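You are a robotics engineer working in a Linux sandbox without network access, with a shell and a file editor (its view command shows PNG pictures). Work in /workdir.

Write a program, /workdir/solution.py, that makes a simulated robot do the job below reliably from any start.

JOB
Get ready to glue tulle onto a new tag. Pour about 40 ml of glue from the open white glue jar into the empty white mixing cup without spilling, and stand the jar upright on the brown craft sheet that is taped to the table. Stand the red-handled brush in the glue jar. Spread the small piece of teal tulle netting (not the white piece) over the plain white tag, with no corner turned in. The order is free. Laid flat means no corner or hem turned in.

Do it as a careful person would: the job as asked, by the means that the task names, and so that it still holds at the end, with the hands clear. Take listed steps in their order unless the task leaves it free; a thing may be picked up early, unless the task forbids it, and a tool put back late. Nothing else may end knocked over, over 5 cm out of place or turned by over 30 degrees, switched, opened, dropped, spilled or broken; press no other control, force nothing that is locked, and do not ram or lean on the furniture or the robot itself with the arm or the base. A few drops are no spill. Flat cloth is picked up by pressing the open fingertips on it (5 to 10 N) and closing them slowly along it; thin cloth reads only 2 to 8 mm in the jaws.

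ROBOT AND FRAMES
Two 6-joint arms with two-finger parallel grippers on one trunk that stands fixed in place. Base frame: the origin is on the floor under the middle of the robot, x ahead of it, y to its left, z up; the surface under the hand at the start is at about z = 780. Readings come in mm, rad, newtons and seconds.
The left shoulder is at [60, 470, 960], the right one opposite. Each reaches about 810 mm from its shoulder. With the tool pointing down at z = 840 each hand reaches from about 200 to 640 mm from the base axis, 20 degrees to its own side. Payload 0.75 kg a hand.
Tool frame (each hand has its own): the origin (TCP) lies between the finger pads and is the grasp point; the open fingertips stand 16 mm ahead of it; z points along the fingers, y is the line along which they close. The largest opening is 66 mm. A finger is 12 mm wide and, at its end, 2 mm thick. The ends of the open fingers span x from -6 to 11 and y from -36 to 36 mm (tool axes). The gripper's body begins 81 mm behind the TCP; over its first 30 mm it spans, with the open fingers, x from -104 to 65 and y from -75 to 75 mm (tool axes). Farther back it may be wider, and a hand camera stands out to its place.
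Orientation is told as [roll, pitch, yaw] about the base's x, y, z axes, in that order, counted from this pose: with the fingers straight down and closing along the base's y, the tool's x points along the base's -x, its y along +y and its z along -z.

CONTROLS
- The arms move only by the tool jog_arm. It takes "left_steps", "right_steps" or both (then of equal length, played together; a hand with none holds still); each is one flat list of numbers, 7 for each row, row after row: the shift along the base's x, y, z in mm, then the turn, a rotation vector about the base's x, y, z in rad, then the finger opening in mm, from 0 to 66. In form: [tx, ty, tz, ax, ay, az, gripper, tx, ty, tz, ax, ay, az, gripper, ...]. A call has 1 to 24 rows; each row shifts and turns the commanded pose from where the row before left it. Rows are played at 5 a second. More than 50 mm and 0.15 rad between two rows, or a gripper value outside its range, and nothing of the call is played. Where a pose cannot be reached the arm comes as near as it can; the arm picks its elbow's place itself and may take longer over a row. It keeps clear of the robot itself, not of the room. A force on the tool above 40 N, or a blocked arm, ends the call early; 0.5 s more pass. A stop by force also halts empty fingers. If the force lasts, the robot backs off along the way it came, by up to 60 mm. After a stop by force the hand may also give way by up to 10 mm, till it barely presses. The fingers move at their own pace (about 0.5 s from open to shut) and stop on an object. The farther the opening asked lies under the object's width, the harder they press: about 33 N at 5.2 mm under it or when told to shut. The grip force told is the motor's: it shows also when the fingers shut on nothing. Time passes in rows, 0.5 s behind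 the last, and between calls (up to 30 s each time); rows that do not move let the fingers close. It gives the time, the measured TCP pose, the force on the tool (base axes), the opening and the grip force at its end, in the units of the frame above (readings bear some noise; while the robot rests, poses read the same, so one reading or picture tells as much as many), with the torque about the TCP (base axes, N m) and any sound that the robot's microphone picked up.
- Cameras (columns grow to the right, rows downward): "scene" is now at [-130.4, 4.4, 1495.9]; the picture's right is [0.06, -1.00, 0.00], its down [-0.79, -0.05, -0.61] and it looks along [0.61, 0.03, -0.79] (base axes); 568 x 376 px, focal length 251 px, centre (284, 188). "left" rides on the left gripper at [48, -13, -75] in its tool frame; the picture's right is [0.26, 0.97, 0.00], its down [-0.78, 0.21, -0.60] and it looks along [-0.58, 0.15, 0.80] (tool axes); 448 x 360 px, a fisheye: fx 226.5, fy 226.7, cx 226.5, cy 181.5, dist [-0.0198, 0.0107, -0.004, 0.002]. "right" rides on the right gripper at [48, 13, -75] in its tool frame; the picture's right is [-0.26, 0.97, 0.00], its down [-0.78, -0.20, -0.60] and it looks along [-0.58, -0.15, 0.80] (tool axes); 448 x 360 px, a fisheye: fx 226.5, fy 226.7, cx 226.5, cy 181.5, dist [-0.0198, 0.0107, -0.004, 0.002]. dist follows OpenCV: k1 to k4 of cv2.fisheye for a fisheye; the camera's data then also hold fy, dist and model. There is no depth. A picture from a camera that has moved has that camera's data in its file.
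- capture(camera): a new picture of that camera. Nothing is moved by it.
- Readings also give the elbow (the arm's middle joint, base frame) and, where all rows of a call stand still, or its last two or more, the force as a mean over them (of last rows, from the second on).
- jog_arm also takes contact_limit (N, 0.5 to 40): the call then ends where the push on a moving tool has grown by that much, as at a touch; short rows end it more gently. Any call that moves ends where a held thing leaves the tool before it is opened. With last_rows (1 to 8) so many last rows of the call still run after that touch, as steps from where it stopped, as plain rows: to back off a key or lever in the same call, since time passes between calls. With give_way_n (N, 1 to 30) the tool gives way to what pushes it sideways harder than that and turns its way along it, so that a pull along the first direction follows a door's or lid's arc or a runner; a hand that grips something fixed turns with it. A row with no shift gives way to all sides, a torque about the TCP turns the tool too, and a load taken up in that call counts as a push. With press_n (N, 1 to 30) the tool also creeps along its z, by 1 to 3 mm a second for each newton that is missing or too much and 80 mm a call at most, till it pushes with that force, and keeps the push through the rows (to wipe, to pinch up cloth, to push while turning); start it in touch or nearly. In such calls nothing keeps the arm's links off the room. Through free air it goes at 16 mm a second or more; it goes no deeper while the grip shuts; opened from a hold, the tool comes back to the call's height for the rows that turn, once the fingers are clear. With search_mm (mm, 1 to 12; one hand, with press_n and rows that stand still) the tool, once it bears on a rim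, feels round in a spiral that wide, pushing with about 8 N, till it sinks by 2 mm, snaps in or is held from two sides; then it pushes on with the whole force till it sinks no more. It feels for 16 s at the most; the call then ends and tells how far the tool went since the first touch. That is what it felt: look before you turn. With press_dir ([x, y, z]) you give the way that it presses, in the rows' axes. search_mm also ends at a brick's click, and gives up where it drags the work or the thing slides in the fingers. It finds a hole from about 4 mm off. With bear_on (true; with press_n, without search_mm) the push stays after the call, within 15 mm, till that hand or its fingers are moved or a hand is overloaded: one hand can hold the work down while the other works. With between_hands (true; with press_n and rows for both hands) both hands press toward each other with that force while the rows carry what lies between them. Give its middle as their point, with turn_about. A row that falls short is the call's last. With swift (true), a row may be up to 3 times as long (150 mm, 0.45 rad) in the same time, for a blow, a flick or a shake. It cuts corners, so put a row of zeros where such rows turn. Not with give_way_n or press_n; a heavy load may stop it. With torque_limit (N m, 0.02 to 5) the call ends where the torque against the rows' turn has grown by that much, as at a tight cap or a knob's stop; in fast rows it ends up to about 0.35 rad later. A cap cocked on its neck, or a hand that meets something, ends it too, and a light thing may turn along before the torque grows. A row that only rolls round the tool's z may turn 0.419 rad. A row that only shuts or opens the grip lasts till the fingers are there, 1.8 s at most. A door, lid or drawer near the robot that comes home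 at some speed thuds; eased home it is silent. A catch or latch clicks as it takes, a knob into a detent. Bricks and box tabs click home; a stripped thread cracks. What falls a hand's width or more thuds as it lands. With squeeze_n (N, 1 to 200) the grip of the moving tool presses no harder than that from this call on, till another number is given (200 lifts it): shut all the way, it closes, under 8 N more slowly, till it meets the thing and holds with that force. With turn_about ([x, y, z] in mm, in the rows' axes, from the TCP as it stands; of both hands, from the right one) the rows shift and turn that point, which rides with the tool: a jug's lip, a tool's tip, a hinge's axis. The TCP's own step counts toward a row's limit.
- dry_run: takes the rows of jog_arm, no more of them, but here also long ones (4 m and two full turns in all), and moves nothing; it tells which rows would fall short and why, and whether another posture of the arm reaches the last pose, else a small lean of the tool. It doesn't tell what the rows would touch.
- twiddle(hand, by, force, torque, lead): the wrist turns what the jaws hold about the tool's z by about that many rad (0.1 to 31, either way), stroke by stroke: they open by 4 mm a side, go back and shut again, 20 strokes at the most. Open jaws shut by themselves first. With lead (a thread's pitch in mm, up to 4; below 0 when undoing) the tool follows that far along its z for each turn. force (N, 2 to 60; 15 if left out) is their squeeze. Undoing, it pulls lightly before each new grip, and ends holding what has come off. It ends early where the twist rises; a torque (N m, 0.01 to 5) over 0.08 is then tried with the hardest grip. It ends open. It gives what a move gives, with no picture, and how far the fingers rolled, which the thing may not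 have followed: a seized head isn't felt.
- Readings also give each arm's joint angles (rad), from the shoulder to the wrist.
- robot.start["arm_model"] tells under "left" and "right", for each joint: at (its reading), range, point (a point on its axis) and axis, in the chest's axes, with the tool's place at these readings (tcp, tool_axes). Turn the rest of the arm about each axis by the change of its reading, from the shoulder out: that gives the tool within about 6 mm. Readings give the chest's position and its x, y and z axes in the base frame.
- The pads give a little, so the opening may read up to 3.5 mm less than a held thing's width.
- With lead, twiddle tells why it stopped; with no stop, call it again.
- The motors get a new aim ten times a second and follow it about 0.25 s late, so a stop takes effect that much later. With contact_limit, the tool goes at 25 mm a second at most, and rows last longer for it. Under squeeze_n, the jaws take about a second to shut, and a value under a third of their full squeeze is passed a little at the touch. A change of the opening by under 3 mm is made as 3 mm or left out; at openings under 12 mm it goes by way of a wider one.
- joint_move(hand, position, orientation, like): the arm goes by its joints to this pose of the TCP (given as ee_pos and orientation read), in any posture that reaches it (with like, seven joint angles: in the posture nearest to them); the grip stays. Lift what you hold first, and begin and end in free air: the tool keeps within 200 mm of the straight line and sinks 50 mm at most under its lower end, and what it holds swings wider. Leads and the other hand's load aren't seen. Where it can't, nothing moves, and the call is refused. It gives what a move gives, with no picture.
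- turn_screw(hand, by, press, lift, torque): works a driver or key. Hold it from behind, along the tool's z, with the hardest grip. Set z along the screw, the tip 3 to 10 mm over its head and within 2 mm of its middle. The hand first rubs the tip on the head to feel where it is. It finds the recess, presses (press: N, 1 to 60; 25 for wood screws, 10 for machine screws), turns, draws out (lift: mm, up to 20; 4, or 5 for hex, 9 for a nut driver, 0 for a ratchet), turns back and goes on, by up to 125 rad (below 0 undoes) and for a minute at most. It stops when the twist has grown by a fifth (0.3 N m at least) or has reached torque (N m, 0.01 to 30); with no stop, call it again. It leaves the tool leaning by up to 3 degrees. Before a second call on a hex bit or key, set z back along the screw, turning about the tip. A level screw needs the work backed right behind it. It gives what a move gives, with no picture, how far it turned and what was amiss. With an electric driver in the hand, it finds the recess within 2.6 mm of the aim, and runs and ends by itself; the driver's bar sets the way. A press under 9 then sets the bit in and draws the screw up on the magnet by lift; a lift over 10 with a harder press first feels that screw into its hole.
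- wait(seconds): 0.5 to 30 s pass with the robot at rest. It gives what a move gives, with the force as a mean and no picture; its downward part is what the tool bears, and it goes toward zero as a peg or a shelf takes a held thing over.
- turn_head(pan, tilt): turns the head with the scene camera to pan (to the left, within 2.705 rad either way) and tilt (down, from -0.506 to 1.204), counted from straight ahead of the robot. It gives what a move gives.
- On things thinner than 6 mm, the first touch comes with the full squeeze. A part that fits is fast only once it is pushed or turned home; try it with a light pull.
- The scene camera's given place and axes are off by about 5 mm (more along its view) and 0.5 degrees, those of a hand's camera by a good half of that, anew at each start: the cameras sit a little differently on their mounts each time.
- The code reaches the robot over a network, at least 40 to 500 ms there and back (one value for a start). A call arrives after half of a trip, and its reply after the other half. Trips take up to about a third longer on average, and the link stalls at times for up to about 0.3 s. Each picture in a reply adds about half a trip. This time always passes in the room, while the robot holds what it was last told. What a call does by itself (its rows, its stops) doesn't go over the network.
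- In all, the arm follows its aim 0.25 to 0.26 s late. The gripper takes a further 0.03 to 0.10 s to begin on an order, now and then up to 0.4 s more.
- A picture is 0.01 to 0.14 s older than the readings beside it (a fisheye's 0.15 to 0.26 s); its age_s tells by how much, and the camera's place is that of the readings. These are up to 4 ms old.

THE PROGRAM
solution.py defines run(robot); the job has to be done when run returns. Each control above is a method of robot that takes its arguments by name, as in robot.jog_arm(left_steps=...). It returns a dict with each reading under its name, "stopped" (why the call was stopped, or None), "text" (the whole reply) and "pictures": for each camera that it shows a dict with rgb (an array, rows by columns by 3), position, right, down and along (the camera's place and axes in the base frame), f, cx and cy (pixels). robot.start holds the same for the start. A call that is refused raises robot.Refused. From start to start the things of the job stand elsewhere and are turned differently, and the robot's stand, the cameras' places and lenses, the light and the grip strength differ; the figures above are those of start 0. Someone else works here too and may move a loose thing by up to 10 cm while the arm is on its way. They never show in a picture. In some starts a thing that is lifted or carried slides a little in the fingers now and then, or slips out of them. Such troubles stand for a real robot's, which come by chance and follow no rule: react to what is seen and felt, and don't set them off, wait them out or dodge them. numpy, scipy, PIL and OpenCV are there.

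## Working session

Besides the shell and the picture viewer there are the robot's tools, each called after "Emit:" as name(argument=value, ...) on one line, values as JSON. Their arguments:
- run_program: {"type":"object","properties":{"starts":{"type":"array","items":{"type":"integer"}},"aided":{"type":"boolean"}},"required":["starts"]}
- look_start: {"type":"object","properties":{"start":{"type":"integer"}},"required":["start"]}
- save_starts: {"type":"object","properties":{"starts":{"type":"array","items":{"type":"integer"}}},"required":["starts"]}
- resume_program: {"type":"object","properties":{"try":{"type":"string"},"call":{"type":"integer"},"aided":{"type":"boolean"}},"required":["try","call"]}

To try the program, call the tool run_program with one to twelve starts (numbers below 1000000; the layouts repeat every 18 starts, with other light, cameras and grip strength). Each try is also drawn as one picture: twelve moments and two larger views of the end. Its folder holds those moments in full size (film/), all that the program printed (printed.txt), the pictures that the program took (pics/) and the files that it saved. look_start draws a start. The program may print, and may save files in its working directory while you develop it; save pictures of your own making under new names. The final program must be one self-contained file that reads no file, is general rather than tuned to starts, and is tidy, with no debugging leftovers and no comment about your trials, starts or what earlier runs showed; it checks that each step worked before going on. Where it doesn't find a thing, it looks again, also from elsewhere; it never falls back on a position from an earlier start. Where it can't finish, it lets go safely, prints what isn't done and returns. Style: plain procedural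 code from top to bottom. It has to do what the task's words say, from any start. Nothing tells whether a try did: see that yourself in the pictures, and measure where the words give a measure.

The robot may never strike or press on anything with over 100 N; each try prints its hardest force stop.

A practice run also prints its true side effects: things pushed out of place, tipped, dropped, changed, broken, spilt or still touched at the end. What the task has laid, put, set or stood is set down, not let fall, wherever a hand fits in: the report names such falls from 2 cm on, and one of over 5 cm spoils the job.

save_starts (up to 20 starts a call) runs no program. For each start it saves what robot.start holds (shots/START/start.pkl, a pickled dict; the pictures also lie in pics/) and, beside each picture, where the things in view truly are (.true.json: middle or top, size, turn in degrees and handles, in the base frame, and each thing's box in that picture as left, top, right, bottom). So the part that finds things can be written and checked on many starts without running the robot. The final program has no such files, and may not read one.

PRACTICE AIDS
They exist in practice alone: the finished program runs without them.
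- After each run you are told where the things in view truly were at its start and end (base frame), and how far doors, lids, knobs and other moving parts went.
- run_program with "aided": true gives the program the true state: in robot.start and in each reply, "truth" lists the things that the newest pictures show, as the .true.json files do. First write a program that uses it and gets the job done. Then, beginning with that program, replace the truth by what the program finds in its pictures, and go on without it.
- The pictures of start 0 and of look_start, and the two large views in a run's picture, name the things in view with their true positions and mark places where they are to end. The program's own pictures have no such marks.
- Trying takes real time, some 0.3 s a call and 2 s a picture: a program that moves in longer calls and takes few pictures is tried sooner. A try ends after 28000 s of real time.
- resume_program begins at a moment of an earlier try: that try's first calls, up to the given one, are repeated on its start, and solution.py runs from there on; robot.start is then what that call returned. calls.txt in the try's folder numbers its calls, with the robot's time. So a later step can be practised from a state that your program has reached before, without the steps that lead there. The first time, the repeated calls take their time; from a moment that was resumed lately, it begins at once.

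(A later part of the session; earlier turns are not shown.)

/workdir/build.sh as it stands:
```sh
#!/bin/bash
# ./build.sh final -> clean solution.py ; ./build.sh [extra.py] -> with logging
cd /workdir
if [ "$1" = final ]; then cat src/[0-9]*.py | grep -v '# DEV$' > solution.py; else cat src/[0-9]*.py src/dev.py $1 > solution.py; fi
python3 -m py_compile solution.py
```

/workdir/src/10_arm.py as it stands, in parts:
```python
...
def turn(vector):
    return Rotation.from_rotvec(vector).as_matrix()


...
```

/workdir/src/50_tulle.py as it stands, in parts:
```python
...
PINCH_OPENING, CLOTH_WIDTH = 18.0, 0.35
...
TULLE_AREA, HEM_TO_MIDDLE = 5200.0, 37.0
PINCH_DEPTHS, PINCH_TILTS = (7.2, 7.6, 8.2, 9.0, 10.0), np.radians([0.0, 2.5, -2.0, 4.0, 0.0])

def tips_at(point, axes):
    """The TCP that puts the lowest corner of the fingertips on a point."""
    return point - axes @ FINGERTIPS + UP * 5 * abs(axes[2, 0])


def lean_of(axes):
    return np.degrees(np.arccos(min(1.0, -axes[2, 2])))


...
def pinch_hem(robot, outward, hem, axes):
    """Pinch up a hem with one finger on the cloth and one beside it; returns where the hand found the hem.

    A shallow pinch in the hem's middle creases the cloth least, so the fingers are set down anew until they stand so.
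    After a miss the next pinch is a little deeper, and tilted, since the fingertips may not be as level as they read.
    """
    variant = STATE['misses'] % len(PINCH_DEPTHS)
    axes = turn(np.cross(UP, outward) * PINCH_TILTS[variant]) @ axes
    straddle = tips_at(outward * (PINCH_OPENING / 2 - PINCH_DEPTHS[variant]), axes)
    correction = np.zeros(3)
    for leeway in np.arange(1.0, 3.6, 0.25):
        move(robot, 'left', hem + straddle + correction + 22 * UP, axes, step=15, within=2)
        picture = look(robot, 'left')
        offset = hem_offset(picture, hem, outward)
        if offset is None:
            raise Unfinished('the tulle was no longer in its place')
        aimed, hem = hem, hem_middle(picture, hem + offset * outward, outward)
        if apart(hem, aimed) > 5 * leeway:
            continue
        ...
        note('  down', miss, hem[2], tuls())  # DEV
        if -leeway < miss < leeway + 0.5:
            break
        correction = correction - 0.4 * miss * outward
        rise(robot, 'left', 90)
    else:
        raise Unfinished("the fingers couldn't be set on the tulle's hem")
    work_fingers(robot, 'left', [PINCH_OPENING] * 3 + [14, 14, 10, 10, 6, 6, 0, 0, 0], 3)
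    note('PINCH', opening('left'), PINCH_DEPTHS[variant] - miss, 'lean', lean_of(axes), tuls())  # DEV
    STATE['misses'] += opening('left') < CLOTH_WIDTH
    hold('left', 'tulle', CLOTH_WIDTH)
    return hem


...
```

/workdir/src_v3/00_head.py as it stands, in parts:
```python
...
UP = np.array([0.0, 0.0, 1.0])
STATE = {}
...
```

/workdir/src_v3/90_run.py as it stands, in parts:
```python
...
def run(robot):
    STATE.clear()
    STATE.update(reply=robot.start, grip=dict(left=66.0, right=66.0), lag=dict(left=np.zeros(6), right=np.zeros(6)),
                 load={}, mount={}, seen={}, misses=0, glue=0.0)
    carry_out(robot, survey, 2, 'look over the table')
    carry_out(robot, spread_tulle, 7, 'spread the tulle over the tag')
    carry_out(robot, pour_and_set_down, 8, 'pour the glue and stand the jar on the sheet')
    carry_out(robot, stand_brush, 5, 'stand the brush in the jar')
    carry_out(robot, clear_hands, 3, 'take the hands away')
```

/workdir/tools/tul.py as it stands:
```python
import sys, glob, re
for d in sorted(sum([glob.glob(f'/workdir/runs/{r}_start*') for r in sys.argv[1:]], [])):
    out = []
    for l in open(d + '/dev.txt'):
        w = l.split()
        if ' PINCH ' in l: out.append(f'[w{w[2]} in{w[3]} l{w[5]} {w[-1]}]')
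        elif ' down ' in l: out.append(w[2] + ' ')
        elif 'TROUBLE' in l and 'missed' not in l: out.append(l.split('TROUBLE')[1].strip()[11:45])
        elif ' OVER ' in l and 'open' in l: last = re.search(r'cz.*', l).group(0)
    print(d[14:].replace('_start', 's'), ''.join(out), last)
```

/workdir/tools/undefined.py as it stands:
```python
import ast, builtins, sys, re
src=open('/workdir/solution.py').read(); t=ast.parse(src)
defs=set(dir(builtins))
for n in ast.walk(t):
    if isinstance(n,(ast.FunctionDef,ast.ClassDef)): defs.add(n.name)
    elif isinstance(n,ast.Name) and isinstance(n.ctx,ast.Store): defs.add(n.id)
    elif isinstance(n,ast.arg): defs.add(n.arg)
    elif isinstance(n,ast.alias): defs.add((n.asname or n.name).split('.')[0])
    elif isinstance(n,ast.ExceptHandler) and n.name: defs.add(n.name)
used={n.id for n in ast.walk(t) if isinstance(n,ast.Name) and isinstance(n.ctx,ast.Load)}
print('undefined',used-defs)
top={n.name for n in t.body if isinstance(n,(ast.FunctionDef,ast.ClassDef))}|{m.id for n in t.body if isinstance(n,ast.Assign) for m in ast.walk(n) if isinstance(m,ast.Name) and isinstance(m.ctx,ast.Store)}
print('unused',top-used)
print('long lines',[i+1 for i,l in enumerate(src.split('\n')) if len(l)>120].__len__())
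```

```bash
cd /workdir && cat src/60_jar.py src/70_brush.py
```

```text
# ---------------------------------------------------------------- the jar

JAR_GRASP = attitude(0, np.radians(45), np.pi)
LIP = np.array([25.0, 0.0, 0.0])
GLUE, ENOUGH_GLUE, LAST_PORTION, ML_PER_DEGREE, MEASURING_TILT = 40.0, 37.5, 5.0, 5.0, 45.0
TILTS, LIP_BEHIND, LIP_ABOVE = (0, 15, 30, 45, 60, 75, 90), (80, 56, 28, 2, 0, 0, 0), (69, 71, 70, 64, 47, 33, 24)


def sight_crust(picture, guess, search):
    """The middle of the jar's mouth from close by, or None."""
    grey = picture['shades'][..., GREY]
    middle, share = fit_rings(picture, [(grey, MOUTH_RADIUS, 0.03)], guess, search, spread=0.2)
    middle, clear = fit_crust(picture, on_plane(picture, middle, guess))
    note('  crust', middle, middle - guess, share, clear)  # DEV
    return middle if share > 0.35 and clear > 0.17 else None


def grasp_jar(robot, mouth, side):
    """Take the jar by its neck, from above and aslant, so that the camera looks into its mouth.

    The fingers point to the left of the arm's line for a `side` of 1, to its right for -1.
    """
    plans = []
    for off in (70, 55, 85, 40, 100, 25, 10, -40, -70):
        azimuth = bearing('left', mouth) + side * np.radians(off)
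        axes = rz(azimuth) @ JAR_GRASP
        if in_reach('left', mouth, axes, 585) and in_reach('left', mouth + 75 * UP, axes):
            plans.append((len(plans) + 3 * max(0, 20 - clearance(mouth - 5 * UP, axes, ['cup'])), azimuth, axes))
    if not plans:
        raise Unfinished('the jar is out of reach')
    _, azimuth, axes = min(plans, key=lambda plan: plan[0])
    offset = -1.5 * heading(azimuth) - 4.5 * UP
    travel(robot, 'left', mouth + offset + 75 * UP, axes)
    for height, search in ((30, 30), (0, 10), (0, 7)):
        mouth = sight_crust(look(robot, 'left'), mouth, search)
        if mouth is None:
            raise Unfinished('the jar was no longer in its place')
        if height or np.linalg.norm(pose('left')[0] - mouth - offset) > 2:
            move(robot, 'left', mouth + offset + height * UP, axes, step=8, within=1.5)
    work_fingers(robot, 'left', [61, 56, 0, 0, 0])
    note('jar shut', opening('left'), reading('left_grip_force'), rz(-azimuth) @ (pose('left')[0] - mouth))  # DEV
    hold('left', 'jar', 48.0)
    STATE['seen']['jar']['at'] = mouth
    STATE['mouth'] = pose('left')[1].T @ (mouth - pose('left')[0])


def jar_has_slid(picture):
    """See where the jar's mouth now sits in the fingers, and tell whether too little of the neck is left in them."""
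    position, axes = pose('left')
    middle, clear = fit_crust(picture, position + axes @ STATE['mouth'], axes @ JAR_GRASP.T @ UP, 8.0)
    if clear > 0.15:
        STATE['mouth'] = axes.T @ (middle - position)
    ahead, _, above = JAR_GRASP @ STATE['mouth']
    note('  grip', JAR_GRASP @ STATE['mouth'], clear, opening('left'), true_jar())  # DEV
    return above < -3 or ahead > 11


def carry_jar(robot, position, axes):
    """Carry the upright jar straight to a pose, low over the table and higher where it passes the cup."""
    def lifted(place, tool):
        height = np.interp(apart(place, STATE['seen']['cup']['at']), [86, 102], [72, 35])
        return np.r_[place[:2], TABLE + JAR_HEIGHT + height - (tool @ STATE['mouth'])[2]], tool

    way = [pose('left')] + line(pose('left'), (position, axes), 8.0, 0.04)
    glide(robot, 'left', [lifted(*point) for point in way] + [(position, axes)], 16.0)


def pouring_pose(rim, azimuth, tilt):
    """The pose for a tilt (degrees): upright beside the cup at first, then with the lip low over the cup's middle."""
    jar = rz(azimuth) @ ry(np.radians(tilt))
    lip = rim + UP * np.interp(tilt, TILTS, LIP_ABOVE) - heading(azimuth) * np.interp(tilt, TILTS, LIP_BEHIND)
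    return lip - jar @ LIP - jar @ JAR_GRASP @ STATE['mouth'], jar @ JAR_GRASP


def tilt_jar(robot, rim, azimuth, tilt, rest=0):
    """Tilt the jar on or back to an angle, and rest for some rows."""
    tilts = np.linspace(STATE['tilt'], tilt, 2 + int(abs(tilt - STATE['tilt']) / 3.5))[1:]
    STATE['tilt'] = tilt
    follow(robot, 'left', [pouring_pose(rim, azimuth, angle) for angle in [*tilts] + [tilt] * rest])


def watch_cup(robot, rim, search):
    """A picture from the hand with the jar, and the middle of the cup's rim in it."""
    for _ in range(3):
        picture = look(robot, 'left', 2)
        if jar_has_slid(picture):
            raise Unfinished('the jar has slid in the fingers')
        seen, clear = fit_rim(picture, rim, search)
        note('  rim', seen - rim, clear)  # DEV
        if clear > 0.36:
            return picture, seen
    raise Unfinished('the cup was no longer in its place')


def pour_glue(robot, side):
    """Pour in portions, tilting a little farther each time and measuring the pool in between."""
    rim = STATE['seen']['cup']['at']
    azimuth, STATE['tilt'] = bearing('left', rim) + side * np.pi / 2, 0.0
    carry_jar(robot, *pouring_pose(rim, azimuth, 0))
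    try:
        for tilt, search in ((0, 20), (22, 10), (MEASURING_TILT, 10)):
            tilt_jar(robot, rim, azimuth, tilt, 2)
            picture, seen = watch_cup(robot, rim, search)
            rim = on_plane(picture, seen, UP * np.clip(seen[2], TABLE + CUP_HEIGHT - 3, TABLE + CUP_HEIGHT + 8))
            STATE['rim'] = rim  # DEV
        tilt = MEASURING_TILT
        while STATE['glue'] < ENOUGH_GLUE:
            tilt += np.clip((GLUE - LAST_PORTION - STATE['glue']) / ML_PER_DEGREE, 0.5, 6.0)
            if tilt > 100:
                raise Unfinished('the jar gave too little glue')
            tilt_jar(robot, rim, azimuth, tilt, 12)
            tilt_jar(robot, rim, azimuth, MEASURING_TILT, 8)
            STATE['glue'] = np.median([measure_glue(*watch_cup(robot, rim, 8)) for _ in range(3)])
            note('PORTION', tilt, STATE['glue'], true_jar())  # DEV
    finally:
        if 'left' in STATE['load']:
            tilt_jar(robot, rim, azimuth, 0)


def set_jar_down(robot, spot, axes):
    """Stand the held jar on a place and see that it stands there."""
    mouth = np.r_[spot[:2], TABLE + JAR_HEIGHT]
    carry_jar(robot, mouth + 30 * UP - axes @ STATE['mouth'], axes)
    jar_has_slid(look(robot, 'left', 1))
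    touch_down(robot, 'left', mouth + 4 * UP - axes @ STATE['mouth'], axes, 4)
    note('jar down', true_jar())  # DEV
    ease_off(robot, 'left')
    release(robot, 'left', [57, 62, 66, 66])
    mouth = pose('left')[0] + axes @ STATE['mouth']
    rise(robot, 'left')
    found = sight_crust(look(robot, 'left'), mouth, 20)
    STATE['seen']['jar'] = dict(at=mouth if found is None else found, standing=found is not None)
    note('JAR', true_jar())  # DEV
    if found is None:
        raise Unfinished("the jar doesn't stand where it was set down")


def pour_and_set_down(robot):
    """Take the jar, pour what the cup still lacks and stand the jar on the craft sheet."""
    if 'sheet' not in STATE:
        locate_sheet(robot)
    STATE['grip']['left'] = 66.0
    if STATE['glue'] >= ENOUGH_GLUE and on_sheet(locate(robot, 'jar')['at'], 40):
        return
    spot = locate(robot, 'bare spot', distance=280)['at']
    rim = locate(robot, 'cup')['at']
    mouth = np.r_[locate(robot, 'jar')['at'][:2], TABLE + JAR_HEIGHT]
    side = 1 if bearing('left', mouth) < bearing('left', rim) else -1
    grasp_jar(robot, mouth, side)
    if STATE['glue'] < ENOUGH_GLUE:
        pour_glue(robot, side)
        print(f"The cup holds about {STATE['glue']:.0f} ml of glue.")
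    azimuths = bearing('left', spot) + side * np.radians([50, 40, 30, 20, 10])
    choices = [rz(azimuth) @ ry(-0.04) @ JAR_GRASP for azimuth in azimuths]
    above = np.r_[spot[:2], TABLE + JAR_HEIGHT + 70]
    set_jar_down(robot, spot, next((axes for axes in choices if in_reach('left', above, axes, 585)), choices[-1]))


# ---------------------------------------------------------------- the brush

GRIP_TO_TIP, GRIP_TO_FERRULE = 128.0, 70.0
BRUSH_IN_HAND = np.array([4.0, 0.0, 11.0])


def plan_pick(hand, point, along):
    """Tool axes for taking the handle at a point, the bristles on the camera's side; None if it is too far."""
    for lean in np.radians(np.arange(0, 25, 2)):
        for way in (1, -1):
            axes = turn(way * lean * along) @ attitude(angle_of(-along), 0)
            if all(in_reach(hand, tips_at(point + up * UP, axes), axes) for up in (-5, 55)):
                return axes
    return None


def grip_point(brush):
    return np.r_[(brush['at'] + (HANDLE_LENGTH / 2 + HEAD_LENGTH - GRIP_TO_TIP) * brush['along'])[:2], TABLE]


def locate_brush(robot, hand):
    last = STATE['seen'].get('brush')
    across = angle_of(last['along']) + np.pi / 2 if last else np.pi / 2
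    toward = bearing(hand, last['at']) if last else 0.0
    return locate(robot, 'brush', hand, across if np.cos(across - toward) > 0 else across + np.pi, 240)


def handle_under(picture, point, along):
    """The point of the handle next to the planned grip, in a picture from just above it."""
    handle = red_line(picture, grid(point + 5 * UP, 110, 0.7))
    if handle is not None:
        offsets, direction = handle[0] - point, handle[1]
        aside = offsets.mean(0) - (offsets.mean(0) @ direction) * direction
        note('  handle', aside, direction, np.percentile(offsets @ along, 99.7))  # DEV
        if abs(direction @ along) > 0.95 and abs(np.percentile(offsets @ along, 99.7) - GRIP_TO_FERRULE) < 22:
            return point + aside * [1, 1, 0]
    raise Unfinished('the brush was no longer in its place')


def pick_brush(robot, hand, brush):
    """Pinch the lying brush by its handle and lift it."""
    point, along = grip_point(brush), brush['along']
    axes = plan_pick(hand, point, along)
    if axes is None:
        raise Unfinished('the brush is out of reach')
    note('brush', hand, point, along, np.degrees(np.arccos(-axes[2, 2])))  # DEV
    STATE['grip'][hand] = 32.0
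    travel(robot, hand, tips_at(point + 55 * UP, axes), axes, floor=930.0)
    for _ in range(2):
        point = handle_under(look(robot, hand), point, along)
        move(robot, hand, tips_at(point + 24 * UP, axes), axes, step=12, within=2)
    STATE['grip'][hand] = 24.0
    touch_down(robot, hand, tips_at(point, axes), axes, 2)
    work_fingers(robot, hand, [18] * 3 + [13] * 4 + [0] * 3, 3)
    note('brush shut', opening(hand), true_brush())  # DEV
    hold(hand, 'brush', 3.0)
    rise(robot, hand, 50)


def lay_brush_down(robot, hand, position, axes):
    """Set the held brush down in a pose in which it touches the table, and draw the hand back."""
    travel(robot, hand, position + 22 * UP, axes, step=20, floor=990.0)
    touch_down(robot, hand, position, axes, 2)
    ease_off(robot, hand)
    release(robot, hand, [14, 26, 26])
    rise(robot, hand)


def pass_brush_nearer(robot):
    """The right hand lays the brush down within the left hand's reach."""
    park(robot, 'left')
    brush = locate_brush(robot, 'right')
    pick_brush(robot, 'right', brush)
    position, axes = STATE['load']['right']['taken']
    shift = np.array([0.0, max(-70 - position[1], 30), 0.0])
    lay_brush_down(robot, 'right', position + shift, axes)
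    brush['at'] = brush['at'] + shift
    park(robot, 'right')


def watch_jar(robot, mouth, aside):
    """A picture from the right hand of the jar and what is above it, and the middle of the mouth as seen in it."""
    axes = attitude(bearing('right', mouth) + aside, np.radians(46))
    views = [sighting('right', mouth + 25 * UP, distance, axes) for distance in range(250, 480, 10)]
    travel(robot, 'right', *next((view for view in views if in_reach('right', *view, 570)), views[-1]))
    picture = look(robot, 'right')
    middle, share = fit_rings(picture, [(picture['shades'][..., GREY], MOUTH_RADIUS, 0.03)], mouth, 110, spread=0.1)
    note('  watch', middle - mouth, share)  # DEV
    return picture, middle if share > 0.45 else None


def brush_over(picture, mouth, down):
    """How the handle lies to the mouth in a picture, or None.

    Returns the normal of the plane through the camera and the handle, how far the mouth is off that plane,
    and how far along the brush the handle's lower end is from the mouth.
    """
    sight = unit(mouth - picture['position'])
    across = unit(np.cross(down, sight))
    handle = red_line(picture, grid(mouth - 90 * down, 130, 1.0, across, down)[:, 70:-70])
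    if handle is None:
        return None
    cells, along = handle
    along = along * np.sign(along @ down)
    normal = unit(np.cross(along, cells.mean(0) - picture['position']))
    return normal, normal @ (mouth - picture['position']), -np.percentile((cells - mouth) @ along, 99.7), along


def insert_brush(robot):
    """Line the brush up with the jar's mouth under the right hand's eye, lower it to the bottom and let go."""
    mouth = np.r_[STATE['seen']['jar']['at'][:2], TABLE + JAR_HEIGHT + 5]
    azimuth = bearing('left', mouth) - np.radians(30)
    axes = attitude(azimuth, np.radians(72))
    down = axes[:, 0]
    position = mouth - (GRIP_TO_TIP + 30) * down - axes @ BRUSH_IN_HAND
    waiting = np.r_[(mouth - 130 * heading(bearing('left', mouth)))[:2], 1030.0], attitude(azimuth, 0.4)
    travel(robot, 'left', *waiting, step=28, floor=990.0)
    move(robot, 'left', position + 20 * UP, axes)
    asides = [-0.26, 0.26]
    for _ in range(5):
        move(robot, 'left', position, axes, within=2)
        asides, sights = asides[::-1], []
        for aside in asides:
            picture, seen = watch_jar(robot, mouth, aside)
            sights.append(None if seen is None else brush_over(picture, seen, down))
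        note('  sights', sights, true_brush(), true_jar())  # DEV
        if None in sights:
            STATE['seen']['jar']['standing'] = False
            raise Unfinished("the brush wasn't seen over the jar")
        shift = np.linalg.solve([sights[0][0], sights[1][0], down], [sights[0][1], sights[1][1], 0.0])
        gap = np.mean([sight[2] for sight in sights]) - HEAD_LENGTH
        note('ALIGN', axes.T @ shift, gap, true_miss())  # DEV
        position = pose('left')[0] + shift
        if np.linalg.norm(shift) < 5:
            break
    else:
        raise Unfinished("the brush couldn't be lined up with the jar")
    STATE['seen']['brush']['over jar'] = True
    move(robot, 'left', position + (gap + 80) * down, axes, step=7, within=2.5)
    if (pose('left')[0] - position) @ down < gap + 45:
        move(robot, 'left', position, axes, step=10)
        raise Unfinished("the brush didn't go into the jar")
    look(robot, 'right'); note('brush in', true_brush(), true_jar(), true_miss())  # DEV
    release(robot, 'left', [14, 22, 40, 40])
    move(robot, 'left', pose('left')[0] - 75 * axes[:, 2], axes, step=10)
    rise(robot, 'left', 50)
    move(robot, 'left', *waiting)


def brush_is_in_jar(robot):
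    """Whether the handle, pink with glue by now, crosses the jar's mouth in one of a few views."""
    for aside in (0.0, 0.26, -0.26):
        picture, mouth = watch_jar(robot, STATE['seen']['jar']['at'], aside)
        if mouth is not None:
            points = grid(mouth, 30, 1.0)
            green = smooth(sample(picture, points)[..., GREEN], 2)[np.linalg.norm(points - mouth, axis=2) < 22]
            note('BRUSH', 100 * float(np.nanmedian(green) - np.nanpercentile(green, 3)), true_brush(), true_jar())  # DEV
            if np.nanmedian(green) - np.nanpercentile(green, 3) > 0.033:
                return True
    return False


def stand_brush(robot):
    STATE['grip']['left'] = 66.0
    if not STATE['seen'].get('jar', {}).get('standing'):
        locate(robot, 'jar')['standing'] = True
    if STATE['seen'].get('brush', {}).get('over jar') and brush_is_in_jar(robot):
        return
    park(robot, 'right')
    brush = locate_brush(robot, 'left')
    if plan_pick('left', grip_point(brush), brush['along']) is None:
        pass_brush_nearer(robot)
        brush = locate_brush(robot, 'left')
    pick_brush(robot, 'left', brush)
    insert_brush(robot)
    if not brush_is_in_jar(robot):
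        raise Unfinished("the brush doesn't stand in the jar")
```

```bash
cd /workdir && grep -H PINCH runs/0[23]*/dev.txt runs/040*/dev.txt | grep lean | awk '{split($1,a,"/"); print a[2], $3, $4, $6}' | awk '$4>=16' | sort -k4 -n | paste - - - 
```

```text
025_start37 1.20 8.2 16.0	025_start42 1.50 8.4 16.0	027_start73 1.20 10.2 16.0
028_start91 1.30 12.8 16.0	028_start97 1.10 8.6 16.0	034_start121 0.90 10.1 16.0
034_start70494 0.00 3.0 16.0	034_start81205 1.10 12.9 16.0	035_start121 0.90 9.5 16.0
035_start70494 0.80 9.0 16.0	035_start81205 0.90 7.7 16.0	038_start1 0.00 23.2 16.0
038_start13 1.40 17.7 16.0	038_start6 1.40 17.1 16.0	040_start81205 0.90 8.0 16.0
023_start10 1.10 9.1 18.0	023_start2 1.20 11.9 18.0	025_start40 0.00 9.8 18.0
028_start100 0.70 11.3 18.0	034_start118 1.40 12.2 18.0	035_start118 0.80 9.4 18.0
038_start10 1.40 16.0 18.0	040_start2018 0.60 7.3 18.0	038_start1 0.60 17.5 18.2
023_start15 1.50 9.6 20.0	027_start87 1.50 8.9 20.0	034_start31340 0.70 8.5 20.0
039_start31340 1.20 6.8 20.0	025_start38 1.00 11.2 22.0	039_start2018 1.40 13.6 24.0
040_start1025 1.50 10.3 28.0	040_start1025 0.00 7.1 30.1	035_start1025 0.70 8.3 34.0
039_start1025 0.00 6.1 34.0	040_start1025 0.00 8.4 34.0	039_start1025 1.10 10.5 34.1
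040_start1025 0.00 8.1 34.1	040_start1025 0.00 9.0 34.2	023_start17 1.00 10.6 36.0
025_start53 0.60 8.9 36.0	027_start71 1.50 19.3 36.0	034_start143 0.70 9.9 36.0
039_start2033 1.10 10.1 36.0	040_start2033 0.90 6.6 36.0	035_start1007 0.50 6.9 38.0
```

```bash
cd /workdir && grep -H "plan \|slid" runs/040*/dev.txt | cut -c1-150; grep -c . runs/040*/calls.txt
```

```text
runs/040_start1025/dev.txt:30s#7 plan 19.3 [-0.14 0.99 0.00] 30.0 [-0.01 1.00 0.00] 4830.0 T[490.0 -51.0 783.0] cz [0, 1, 1, 2] top 9.0 open 0.99
runs/040_start1025/dev.txt:96s#19 plan 24.5 [-0.16 0.99 0.00] 28.0 [-0.01 1.00 0.00] 4752.0 T[487.0 -48.0 783.0] cz [0, 1, 1, 3] top 10.0 open 0.99
runs/040_start1025/dev.txt:128s#25 plan 21.5 [-0.12 0.99 0.00] 26.0 [0.02 1.00 0.00] 4795.0 T[488.0 -49.0 783.0] cz [1, 1, 1, 3] top 9.0 open 0.99
runs/040_start1025/dev.txt:172s#32 plan 21.2 [-0.05 1.00 0.00] 28.0 [0.02 1.00 0.00] 4769.0 T[492.0 -58.0 783.0] cz [1, 1, 1, 3] top 10.0 open 1.0
runs/040_start1025/dev.txt:233s#43 plan 15.6 [0.10 1.00 0.00] 24.0 [0.05 1.00 0.00] 4823.0 T[484.0 -58.0 783.0] cz [0, 1, 1, 2] top 9.0 open 0.99
runs/040_start103419/dev.txt:56s#9   slid [-15.5 58.0 0.00] T[480.0 10.0 783.0] cz [0, 1, 1, 3] top 10.0 open 1.0
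runs/040_start103419/dev.txt:66s#10 plan 33.4 [-0.43 0.90 0.00] 2.00 [-0.44 0.90 0.00] 5083.0 T[480.0 10.0 783.0] cz [0, 1, 1, 3] top 10.0 open 1.0
runs/040_start2018/dev.txt:56s#9   slid [-15.0 26.0 0.00] T[476.0 -26.0 783.0] cz [0, 1, 1, 3] top 10.0 open 1.0
runs/040_start2018/dev.txt:65s#10 plan 11.3 [-0.22 0.98 0.00] 16.0 [-0.28 0.96 0.00] 4975.0 T[476.0 -26.0 783.0] cz [0, 1, 1, 3] top 10.0 open 1.0
runs/040_start2019/dev.txt:53s#9   slid [-57.5 99.6 0.00] T[384.0 -55.0 783.0] cz [0, 1, 1, 4] top 10.0 open 1.0
runs/040_start2019/dev.txt:62s#10 plan 3.9 [-0.13 0.99 0.00] 2.00 [-0.18 0.98 0.00] 5174.0 T[384.0 -55.0 783.0] cz [0, 1, 1, 4] top 10.0 open 1.0
runs/040_start2024/dev.txt:33s#7 plan 25.6 [-0.18 0.98 0.00] 10.0 [-0.76 0.65 0.00] 5162.0 T[490.0 -1.00 783.0] cz [0, 1, 1, 2] top 9.0 open 0.99
runs/040_start2029/dev.txt:33s#7 plan 31.8 [-0.14 0.99 0.00] 16.0 [-0.35 0.94 0.00] 5222.0 T[440.0 -51.0 783.0] cz [0, 1, 1, 2] top 9.0 open 0.99
runs/040_start2030/dev.txt:57s#9   slid [-9.1 33.8 0.00] T[433.0 -22.0 783.0] cz [0, 1, 1, 4] top 10.0 open 1.0
runs/040_start2030/dev.txt:66s#10 plan 10.7 [-0.20 0.98 0.00] 4.0 [-0.40 0.92 0.00] 5352.0 T[433.0 -22.0 783.0] cz [0, 1, 1, 4] top 10.0 open 1.0
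runs/040_start2030/dev.txt:118s#18 plan 9.7 [-0.20 0.98 0.00] 2.00 [-0.40 0.92 0.00] 5280.0 T[431.0 -19.0 783.0] cz [0, 0, 1, 3] top 9.0 open 1.0
runs/040_start2032/dev.txt:30s#7 plan 42.2 [-0.10 0.99 0.00] 0.00 [-0.35 0.94 0.00] 5170.0 T[440.0 -1.00 783.0] cz [0, 1, 1, 2] top 9.0 open 0.99
runs/040_start2033/dev.txt:30s#7 plan 19.2 [-0.14 0.99 0.00] 30.0 [-0.01 1.00 0.00] 4870.0 T[490.0 -51.0 783.0] cz [0, 1, 1, 2] top 9.0 open 0.99
runs/040_start81205/dev.txt:28s#7 plan 23.1 [-0.09 1.00 0.00] 16.0 [0.15 0.99 0.00] 5095.0 T[440.0 -51.0 783.0] cz [0, 1, 1, 2] top 9.0 open 0.99
runs/040_start1025/calls.txt:225
runs/040_start103419/calls.txt:69
runs/040_start2018/calls.txt:87
runs/040_start2019/calls.txt:58
runs/040_start2024/calls.txt:55
runs/040_start2029/calls.txt:61
runs/040_start2030/calls.txt:102
runs/040_start2032/calls.txt:95
runs/040_start2033/calls.txt:48
runs/040_start81205/calls.txt:40
```

```bash
cd /workdir && python3 - <<'E'
p='src/50_tulle.py'; s=open(p).read()
s=s.replace("PINCH_DEPTHS, PINCH_TILTS = (7.2, 7.6, 8.2, 9.0, 10.0), np.radians([0.0, 2.5, -2.0, 4.0, 0.0])","PINCH_DEPTHS, PINCH_TILTS = (7.2, 7.6, 8.2, 9.0, 10.0), np.radians([0.0, 2.5, -2.0, 4.0])")
old=s[s.index("    variant = STATE['misses'] % len(PINCH_DEPTHS)"):s.index("    correction = np.zeros(3)")]
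new='''    slant = max(0.0, lean_of(axes) - 18)
    depth = PINCH_DEPTHS[min(STATE['misses'], len(PINCH_DEPTHS) - 1)] + 0.12 * slant
    axes = turn(np.cross(UP, outward) * PINCH_TILTS[STATE['misses'] % len(PINCH_TILTS)]) @ axes
    straddle = tips_at(outward * (PINCH_OPENING / 2 - depth), axes)
'''
s=s.replace(old,new)
s=s.replace("PINCH_DEPTHS[variant] - miss","depth - miss")
s=s.replace("    for leeway in np.arange(1.0, 3.6, 0.25):","    for leeway in np.arange(1.0, 3.6, 0.25) + 0.04 * slant:")
s=s.replace("""    After a miss the next pinch is a little deeper, and tilted, since the fingertips may not be as level as they read.
""","""    Leaning fingers need more cloth. After a miss the next pinch is a little deeper too, and it is tilted,
    since the fingertips may not be as level as they read.
""")
open(p,'w').write(s)
p='src/90_run.py'; s=open(p).read()
s=s.replace("spread_tulle, 7,","spread_tulle, 9,")
open(p,'w').write(s)
E
cat tools/e25.py; ./build.sh tools/e25.py && python3 tools/undefined.py
```

```text
def SKIP(step): return step in (pour_and_set_down, stand_brush, clear_hands)
undefined set()
unused set()
long lines 8
```

Emit:
run_program(starts=[1025,1007,2033,35,71,143], aided=true)

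```text
start 1025: the program ran to its end; ended at 66 s after 38 calls; force stops 0; side effects: none; picture: runs/041_start1025/film.png
truly, at the start (base frame, mm): glue jar middle [511.0, 201.0, 822.0], turned -153.0 degrees; mixing cup middle [330.0, 199.0, 805.0], turned 33.0 degrees; craft sheet top [740.0, 70.0, 780.0], turned -90.0 degrees; glue brush middle [338.0, -55.0, 785.0], turned -90.0 degrees; tulle piece middle [490.0, -51.0, 783.0], its own corners [[450.0, -20.0, 780.0], [461.0, -92.0, 781.0], [530.0, -84.0, 781.0], [518.0, -9.0, 782.0]], 99% lying open; white chipboard tag top [488.0, 69.0, 781.0], turned -179.0 degrees; white chipboard tag middle [488.0, 69.0, 781.0], turned -179.0 degrees
truly, at the end (base frame, mm): glue jar middle [511.0, 201.0, 822.0], turned -153.0 degrees; mixing cup middle [330.0, 199.0, 805.0], turned 33.0 degrees; craft sheet top [740.0, 70.0, 780.0], turned -90.0 degrees; glue brush middle [338.0, -55.0, 785.0], turned -90.0 degrees; tulle piece middle [485.0, 72.0, 784.0], its own corners [[449.0, 108.0, 782.0], [451.0, 35.0, 782.0], [521.0, 35.0, 783.0], [514.0, 112.0, 785.0]], 95% lying open; white chipboard tag top [488.0, 69.0, 781.0], turned -179.0 degrees; white chipboard tag middle [488.0, 69.0, 781.0], turned -179.0 degrees; decorated tag middle [735.0, 49.0, 792.0], turned -87.0 degrees; tulle piece middle [688.0, 291.0, 783.0], its own corners [[625.0, 336.0, 781.0], [628.0, 238.0, 781.0], [750.0, 238.0, 781.0], [747.0, 345.0, 782.0]], 92% lying open; paper towel middle [689.0, -199.0, 782.0], its own corners [[661.0, -116.0, 782.0], [611.0, -238.0, 781.0], [717.0, -282.0, 780.0], [768.0, -160.0, 781.0]], 100% lying open; glue jar lid middle [827.0, -75.0, 787.0], turned -90.0 degrees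; brown chipboard tag middle [650.0, 430.0, 781.0], turned -87.0 degrees; heat tool middle [647.0, -479.0, 805.0], turned -65.0 degrees

start 1007: the program ran to its end; ended at 86 s after 63 calls; force stops 0; side effects: none; picture: runs/041_start1007/film.png
truly, at the start (base frame, mm): glue jar middle [511.0, 201.0, 822.0], turned -153.0 degrees; mixing cup middle [330.0, 199.0, 805.0], turned 33.0 degrees; craft sheet top [740.0, 70.0, 780.0], turned -90.0 degrees; glue brush middle [338.0, -55.0, 785.0], turned -90.0 degrees; tulle piece middle [490.0, -51.0, 783.0], its own corners [[450.0, -20.0, 780.0], [461.0, -92.0, 781.0], [530.0, -84.0, 781.0], [518.0, -9.0, 782.0]], 99% lying open; white chipboard tag top [488.0, 69.0, 781.0], turned -179.0 degrees; white chipboard tag middle [488.0, 69.0, 781.0], turned -179.0 degrees
truly, at the end (base frame, mm): glue jar middle [511.0, 201.0, 822.0], turned -153.0 degrees; mixing cup middle [330.0, 199.0, 805.0], turned 33.0 degrees; craft sheet top [740.0, 70.0, 780.0], turned -90.0 degrees; glue brush middle [338.0, -55.0, 785.0], turned -90.0 degrees; tulle piece middle [490.0, 68.0, 785.0], its own corners [[455.0, 101.0, 795.0], [459.0, 29.0, 782.0], [528.0, 34.0, 782.0], [514.0, 110.0, 785.0]], 97% lying open; white chipboard tag top [488.0, 69.0, 781.0], turned -179.0 degrees; white chipboard tag middle [488.0, 69.0, 781.0], turned -179.0 degrees; decorated tag middle [735.0, 49.0, 792.0], turned -87.0 degrees; tulle piece middle [688.0, 291.0, 783.0], its own corners [[625.0, 336.0, 781.0], [628.0, 238.0, 781.0], [750.0, 238.0, 781.0], [747.0, 345.0, 782.0]], 92% lying open; paper towel middle [689.0, -199.0, 782.0], its own corners [[661.0, -116.0, 782.0], [611.0, -238.0, 781.0],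 [717.0, -282.0, 780.0], [768.0, -160.0, 781.0]], 100% lying open; glue jar lid middle [827.0, -75.0, 787.0], turned -90.0 degrees; brown chipboard tag middle [650.0, 430.0, 781.0], turned -87.0 degrees; heat tool middle [647.0, -479.0, 805.0], turned -65.0 degrees

start 2033: the program ran to its end; ended at 74 s after 40 calls; force stops 0; side effects: none; picture: runs/041_start2033/film.png
truly, at the start (base frame, mm): glue jar middle [511.0, 201.0, 822.0], turned -153.0 degrees; mixing cup middle [330.0, 199.0, 805.0], turned 33.0 degrees; craft sheet top [740.0, 70.0, 780.0], turned -90.0 degrees; glue brush middle [338.0, -55.0, 785.0], turned -90.0 degrees; tulle piece middle [490.0, -51.0, 783.0], its own corners [[450.0, -20.0, 780.0], [461.0, -92.0, 781.0], [530.0, -84.0, 781.0], [518.0, -9.0, 782.0]], 99% lying open; white chipboard tag top [488.0, 69.0, 781.0], turned -179.0 degrees; white chipboard tag middle [488.0, 69.0, 781.0], turned -179.0 degrees
truly, at the end (base frame, mm): glue jar middle [511.0, 201.0, 822.0], turned -153.0 degrees; mixing cup middle [330.0, 199.0, 805.0], turned 33.0 degrees; craft sheet top [740.0, 70.0, 780.0], turned -90.0 degrees; glue brush middle [338.0, -55.0, 785.0], turned -90.0 degrees; tulle piece middle [487.0, 73.0, 785.0], its own corners [[446.0, 102.0, 787.0], [459.0, 32.0, 782.0], [528.0, 41.0, 782.0], [512.0, 115.0, 783.0]], 96% lying open; white chipboard tag top [488.0, 69.0, 781.0], turned -179.0 degrees; white chipboard tag middle [488.0, 69.0, 781.0], turned -179.0 degrees; decorated tag middle [735.0, 49.0, 792.0], turned -87.0 degrees; tulle piece middle [688.0, 291.0, 783.0], its own corners [[625.0, 336.0, 781.0], [628.0, 238.0, 781.0], [750.0, 238.0, 781.0], [747.0, 345.0, 782.0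]], 92% lying open; paper towel middle [689.0, -199.0, 782.0], its own corners [[661.0, -116.0, 782.0], [611.0, -238.0, 781.0], [717.0, -282.0, 780.0], [768.0, -160.0, 781.0]], 100% lying open; glue jar lid middle [827.0, -75.0, 787.0], turned -90.0 degrees; brown chipboard tag middle [650.0, 430.0, 781.0], turned -87.0 degrees; heat tool middle [647.0, -479.0, 805.0], turned -65.0 degrees

start 35: the program ran to its end; ended at 77 s after 37 calls; force stops 0; side effects: none; picture: runs/041_start35/film.png
truly, at the start (base frame, mm): glue jar middle [511.0, 201.0, 822.0], turned -153.0 degrees; mixing cup middle [330.0, 199.0, 805.0], turned 33.0 degrees; craft sheet top [740.0, 70.0, 780.0], turned -90.0 degrees; glue brush middle [338.0, -55.0, 785.0], turned -90.0 degrees; tulle piece middle [490.0, -51.0, 783.0], its own corners [[450.0, -20.0, 780.0], [461.0, -92.0, 781.0], [530.0, -84.0, 781.0], [518.0, -9.0, 782.0]], 99% lying open; white chipboard tag top [488.0, 69.0, 781.0], turned -179.0 degrees; white chipboard tag middle [488.0, 69.0, 781.0], turned -179.0 degrees
truly, at the end (base frame, mm): glue jar middle [511.0, 201.0, 822.0], turned -153.0 degrees; mixing cup middle [330.0, 199.0, 805.0], turned 33.0 degrees; glue brush middle [338.0, -55.0, 785.0], turned -90.0 degrees; tulle piece middle [488.0, 68.0, 784.0], its own corners [[448.0, 100.0, 785.0], [456.0, 29.0, 782.0], [526.0, 33.0, 783.0], [517.0, 109.0, 786.0]], 99% lying open; white chipboard tag top [488.0, 69.0, 781.0], turned -179.0 degrees; white chipboard tag middle [488.0, 69.0, 781.0], turned -179.0 degrees; decorated tag middle [735.0, 49.0, 792.0], turned -87.0 degrees; tulle piece middle [688.0, 291.0, 783.0], its own corners [[625.0, 336.0, 781.0], [628.0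, 238.0, 781.0], [750.0, 238.0, 781.0], [747.0, 345.0, 782.0]], 92% lying open; paper towel middle [689.0, -199.0, 782.0], its own corners [[661.0, -116.0, 782.0], [611.0, -238.0, 781.0], [717.0, -282.0, 780.0], [768.0, -160.0, 781.0]], 100% lying open; glue jar lid middle [827.0, -75.0, 787.0], turned -90.0 degrees; brown chipboard tag middle [650.0, 430.0, 781.0], turned -87.0 degrees; heat tool middle [647.0, -479.0, 805.0], turned -65.0 degrees

start 71: the program ran to its end; ended at 81 s after 45 calls; force stops 0; side effects: none; picture: runs/041_start71/film.png
truly, at the start (base frame, mm): glue jar middle [511.0, 201.0, 822.0], turned -153.0 degrees; mixing cup middle [330.0, 199.0, 805.0], turned 33.0 degrees; craft sheet top [740.0, 70.0, 780.0], turned -90.0 degrees; glue brush middle [338.0, -55.0, 785.0], turned -90.0 degrees; tulle piece middle [490.0, -51.0, 783.0], its own corners [[450.0, -20.0, 780.0], [461.0, -92.0, 781.0], [530.0, -84.0, 781.0], [518.0, -9.0, 782.0]], 99% lying open; white chipboard tag top [488.0, 69.0, 781.0], turned -179.0 degrees; white chipboard tag middle [488.0, 69.0, 781.0], turned -179.0 degrees
truly, at the end (base frame, mm): glue jar middle [511.0, 201.0, 822.0], turned -153.0 degrees; mixing cup middle [330.0, 199.0, 805.0], turned 33.0 degrees; craft sheet top [740.0, 70.0, 780.0], turned -90.0 degrees; glue brush middle [338.0, -55.0, 785.0], turned -90.0 degrees; tulle piece middle [485.0, 71.0, 784.0], its own corners [[451.0, 109.0, 783.0], [449.0, 35.0, 782.0], [519.0, 32.0, 783.0], [519.0, 109.0, 786.0]], 99% lying open; white chipboard tag top [488.0, 69.0, 781.0], turned -179.0 degrees; white chipboard tag middle [488.0, 69.0, 781.0], turned -179.0 degrees; decorated tag middle [735.0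, 49.0, 792.0], turned -87.0 degrees; tulle piece middle [688.0, 291.0, 783.0], its own corners [[625.0, 336.0, 781.0], [628.0, 238.0, 781.0], [750.0, 238.0, 781.0], [747.0, 345.0, 782.0]], 92% lying open; paper towel middle [689.0, -199.0, 782.0], its own corners [[661.0, -116.0, 782.0], [611.0, -238.0, 781.0], [717.0, -282.0, 780.0], [768.0, -160.0, 781.0]], 100% lying open; glue jar lid middle [827.0, -75.0, 787.0], turned -90.0 degrees; brown chipboard tag middle [650.0, 430.0, 781.0], turned -87.0 degrees; heat tool middle [647.0, -479.0, 805.0], turned -65.0 degrees

start 143: the program ran to its end; ended at 67 s after 37 calls; force stops 0; side effects: none; picture: runs/041_start143/film.png
truly, at the start (base frame, mm): glue jar middle [511.0, 201.0, 822.0], turned -153.0 degrees; mixing cup middle [330.0, 199.0, 805.0], turned 33.0 degrees; craft sheet top [740.0, 70.0, 780.0], turned -90.0 degrees; glue brush middle [338.0, -55.0, 785.0], turned -90.0 degrees; tulle piece middle [490.0, -51.0, 783.0], its own corners [[450.0, -20.0, 780.0], [461.0, -92.0, 781.0], [530.0, -84.0, 781.0], [518.0, -9.0, 782.0]], 99% lying open; white chipboard tag top [488.0, 69.0, 781.0], turned -179.0 degrees; white chipboard tag middle [488.0, 69.0, 781.0], turned -179.0 degrees; tulle piece middle [688.0, 291.0, 783.0], its own corners [[625.0, 336.0, 781.0], [628.0, 239.0, 781.0], [750.0, 238.0, 781.0], [747.0, 345.0, 782.0]], 92% lying open
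truly, at the end (base frame, mm): glue jar middle [511.0, 201.0, 822.0], turned -153.0 degrees; mixing cup middle [330.0, 199.0, 805.0], turned 33.0 degrees; craft sheet top [740.0, 70.0, 780.0], turned -90.0 degrees; glue brush middle [338.0, -55.0, 785.0], turned -90.0 degrees; tulle piece middle [485.0, 70.0, 785.0], its own corners [[448.0, 105.0, 789.0], [453.0, 31.0, 782.0], [523.0, 35.0, 783.0], [512.0, 110.0, 792.0]], 97% lying open; white chipboard tag top [488.0, 69.0, 781.0], turned -179.0 degrees; white chipboard tag middle [488.0, 69.0, 781.0], turned -179.0 degrees; decorated tag middle [735.0, 49.0, 792.0], turned -87.0 degrees; tulle piece middle [688.0, 291.0, 783.0], its own corners [[625.0, 336.0, 781.0], [628.0, 239.0, 781.0], [750.0, 238.0, 781.0], [747.0, 345.0, 782.0]], 92% lying open; paper towel middle [689.0, -199.0, 782.0], its own corners [[661.0, -116.0, 782.0], [611.0, -238.0, 781.0], [718.0, -282.0, 780.0], [768.0, -160.0, 781.0]], 100% lying open; glue jar lid middle [827.0, -75.0, 787.0], turned -90.0 degrees; brown chipboard tag middle [650.0, 430.0, 781.0], turned -87.0 degrees; heat tool middle [647.0, -479.0, 805.0], turned -65.0 degrees
```

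```bash
cd /workdir && python3 tools/tul.py 041; cat tools/e22.py
```

```text
041s1007 1.12 [w1.00 in8.0 l34.0 0.9] cz [15, 2, 2, 5] top 16.0 open 0.97 off[1.03 1.98]
041s1025 0.93 [w0.90 in8.2 l34.0 0.92] cz [2, 2, 3, 5] top 11.0 open 0.95 off[-3.1 -2.95]
041s143 -0.01 [w1.10 in8.9 l32.0 0.91] cz [9, 2, 3, 12] top 12.0 open 0.97 off[-1.05 -2.98]
041s2033 -1.09 [w1.30 in10.9 l40.0 0.91] cz [7, 2, 2, 3] top 12.0 open 0.96 off[-4.0 -0.93]
041s35 0.37 [w1.20 in8.7 l34.0 0.93] cz [5, 2, 3, 6] top 11.0 open 0.99 off[1.00 -0.02]
041s71 -1.35 [w1.50 in10.7 l36.0 0.93] cz [3, 2, 3, 6] top 10.0 open 0.99 off[-2.05 -2.96]
def dump(robot):
    cup = np.r_[STATE['rim'][:2], TABLE + CUP_HEIGHT]
    STATE['grip']['left'] = 66.0
    out = bearing('left', cup)
    for name, axes, d in (('free top', attitude(out, D(10)), 130), ('free a', attitude(out + np.pi / 2, D(42)), 150), ('free b', attitude(out - np.pi / 2, D(42)), 150)):
        try:
            travel(robot, 'left', *pulled_in('left', *sighting('left', cup, d, axes)), floor=930.0)
            for _ in range(2): look(robot, 'left', 1); LOG[-1]['tag'] = name
        except Unfinished as e: note('TROUBLE', str(e))
    cup[:2] = truth('mixing cup')['centre'][:2]
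    axes = attitude(out, 0)
    wall = cup + 36 * heading(out - np.pi / 2) - 3 * UP
    STATE['grip']['left'] = 30.0
    travel(robot, 'left', wall + 45 * UP, axes)
    move(robot, 'left', wall, axes, step=8, within=2)
    work_fingers(robot, 'left', [20, 10, 0, 0, 0])
    note('cup shut', opening('left'))
    move(robot, 'left', wall + 90 * UP, axes, step=8)
    b = D(-15)
    def at(r, z, lean):
        a = attitude(b, D(lean)); return np.r_[SHOULDER['left'][:2], 0] + r * heading(b) + z * UP + HAND * a[:, 2], a
    travel(robot, 'left', *at(400, 1150, 0), step=16)
    glide(robot, 'left', [at(430, 1100, 45), at(460, 1040, 90), at(480, 1000, 135)], 14)
    STATE['reply'] = robot.wait(seconds=15); look(robot, 'left', 1); LOG[-1]['tag'] = 'dumped'
    note('DUMPED', truth('mixing cup'))

def SKIP(step): return step is spread_tulle
job_run = plain_run
def plain_run(robot):
    job_run(robot)
    dump(robot)
```

```bash
cd /workdir && ./build.sh tools/e22.py && python3 tools/undefined.py
```

```text
undefined set()
unused set()
long lines 9
```

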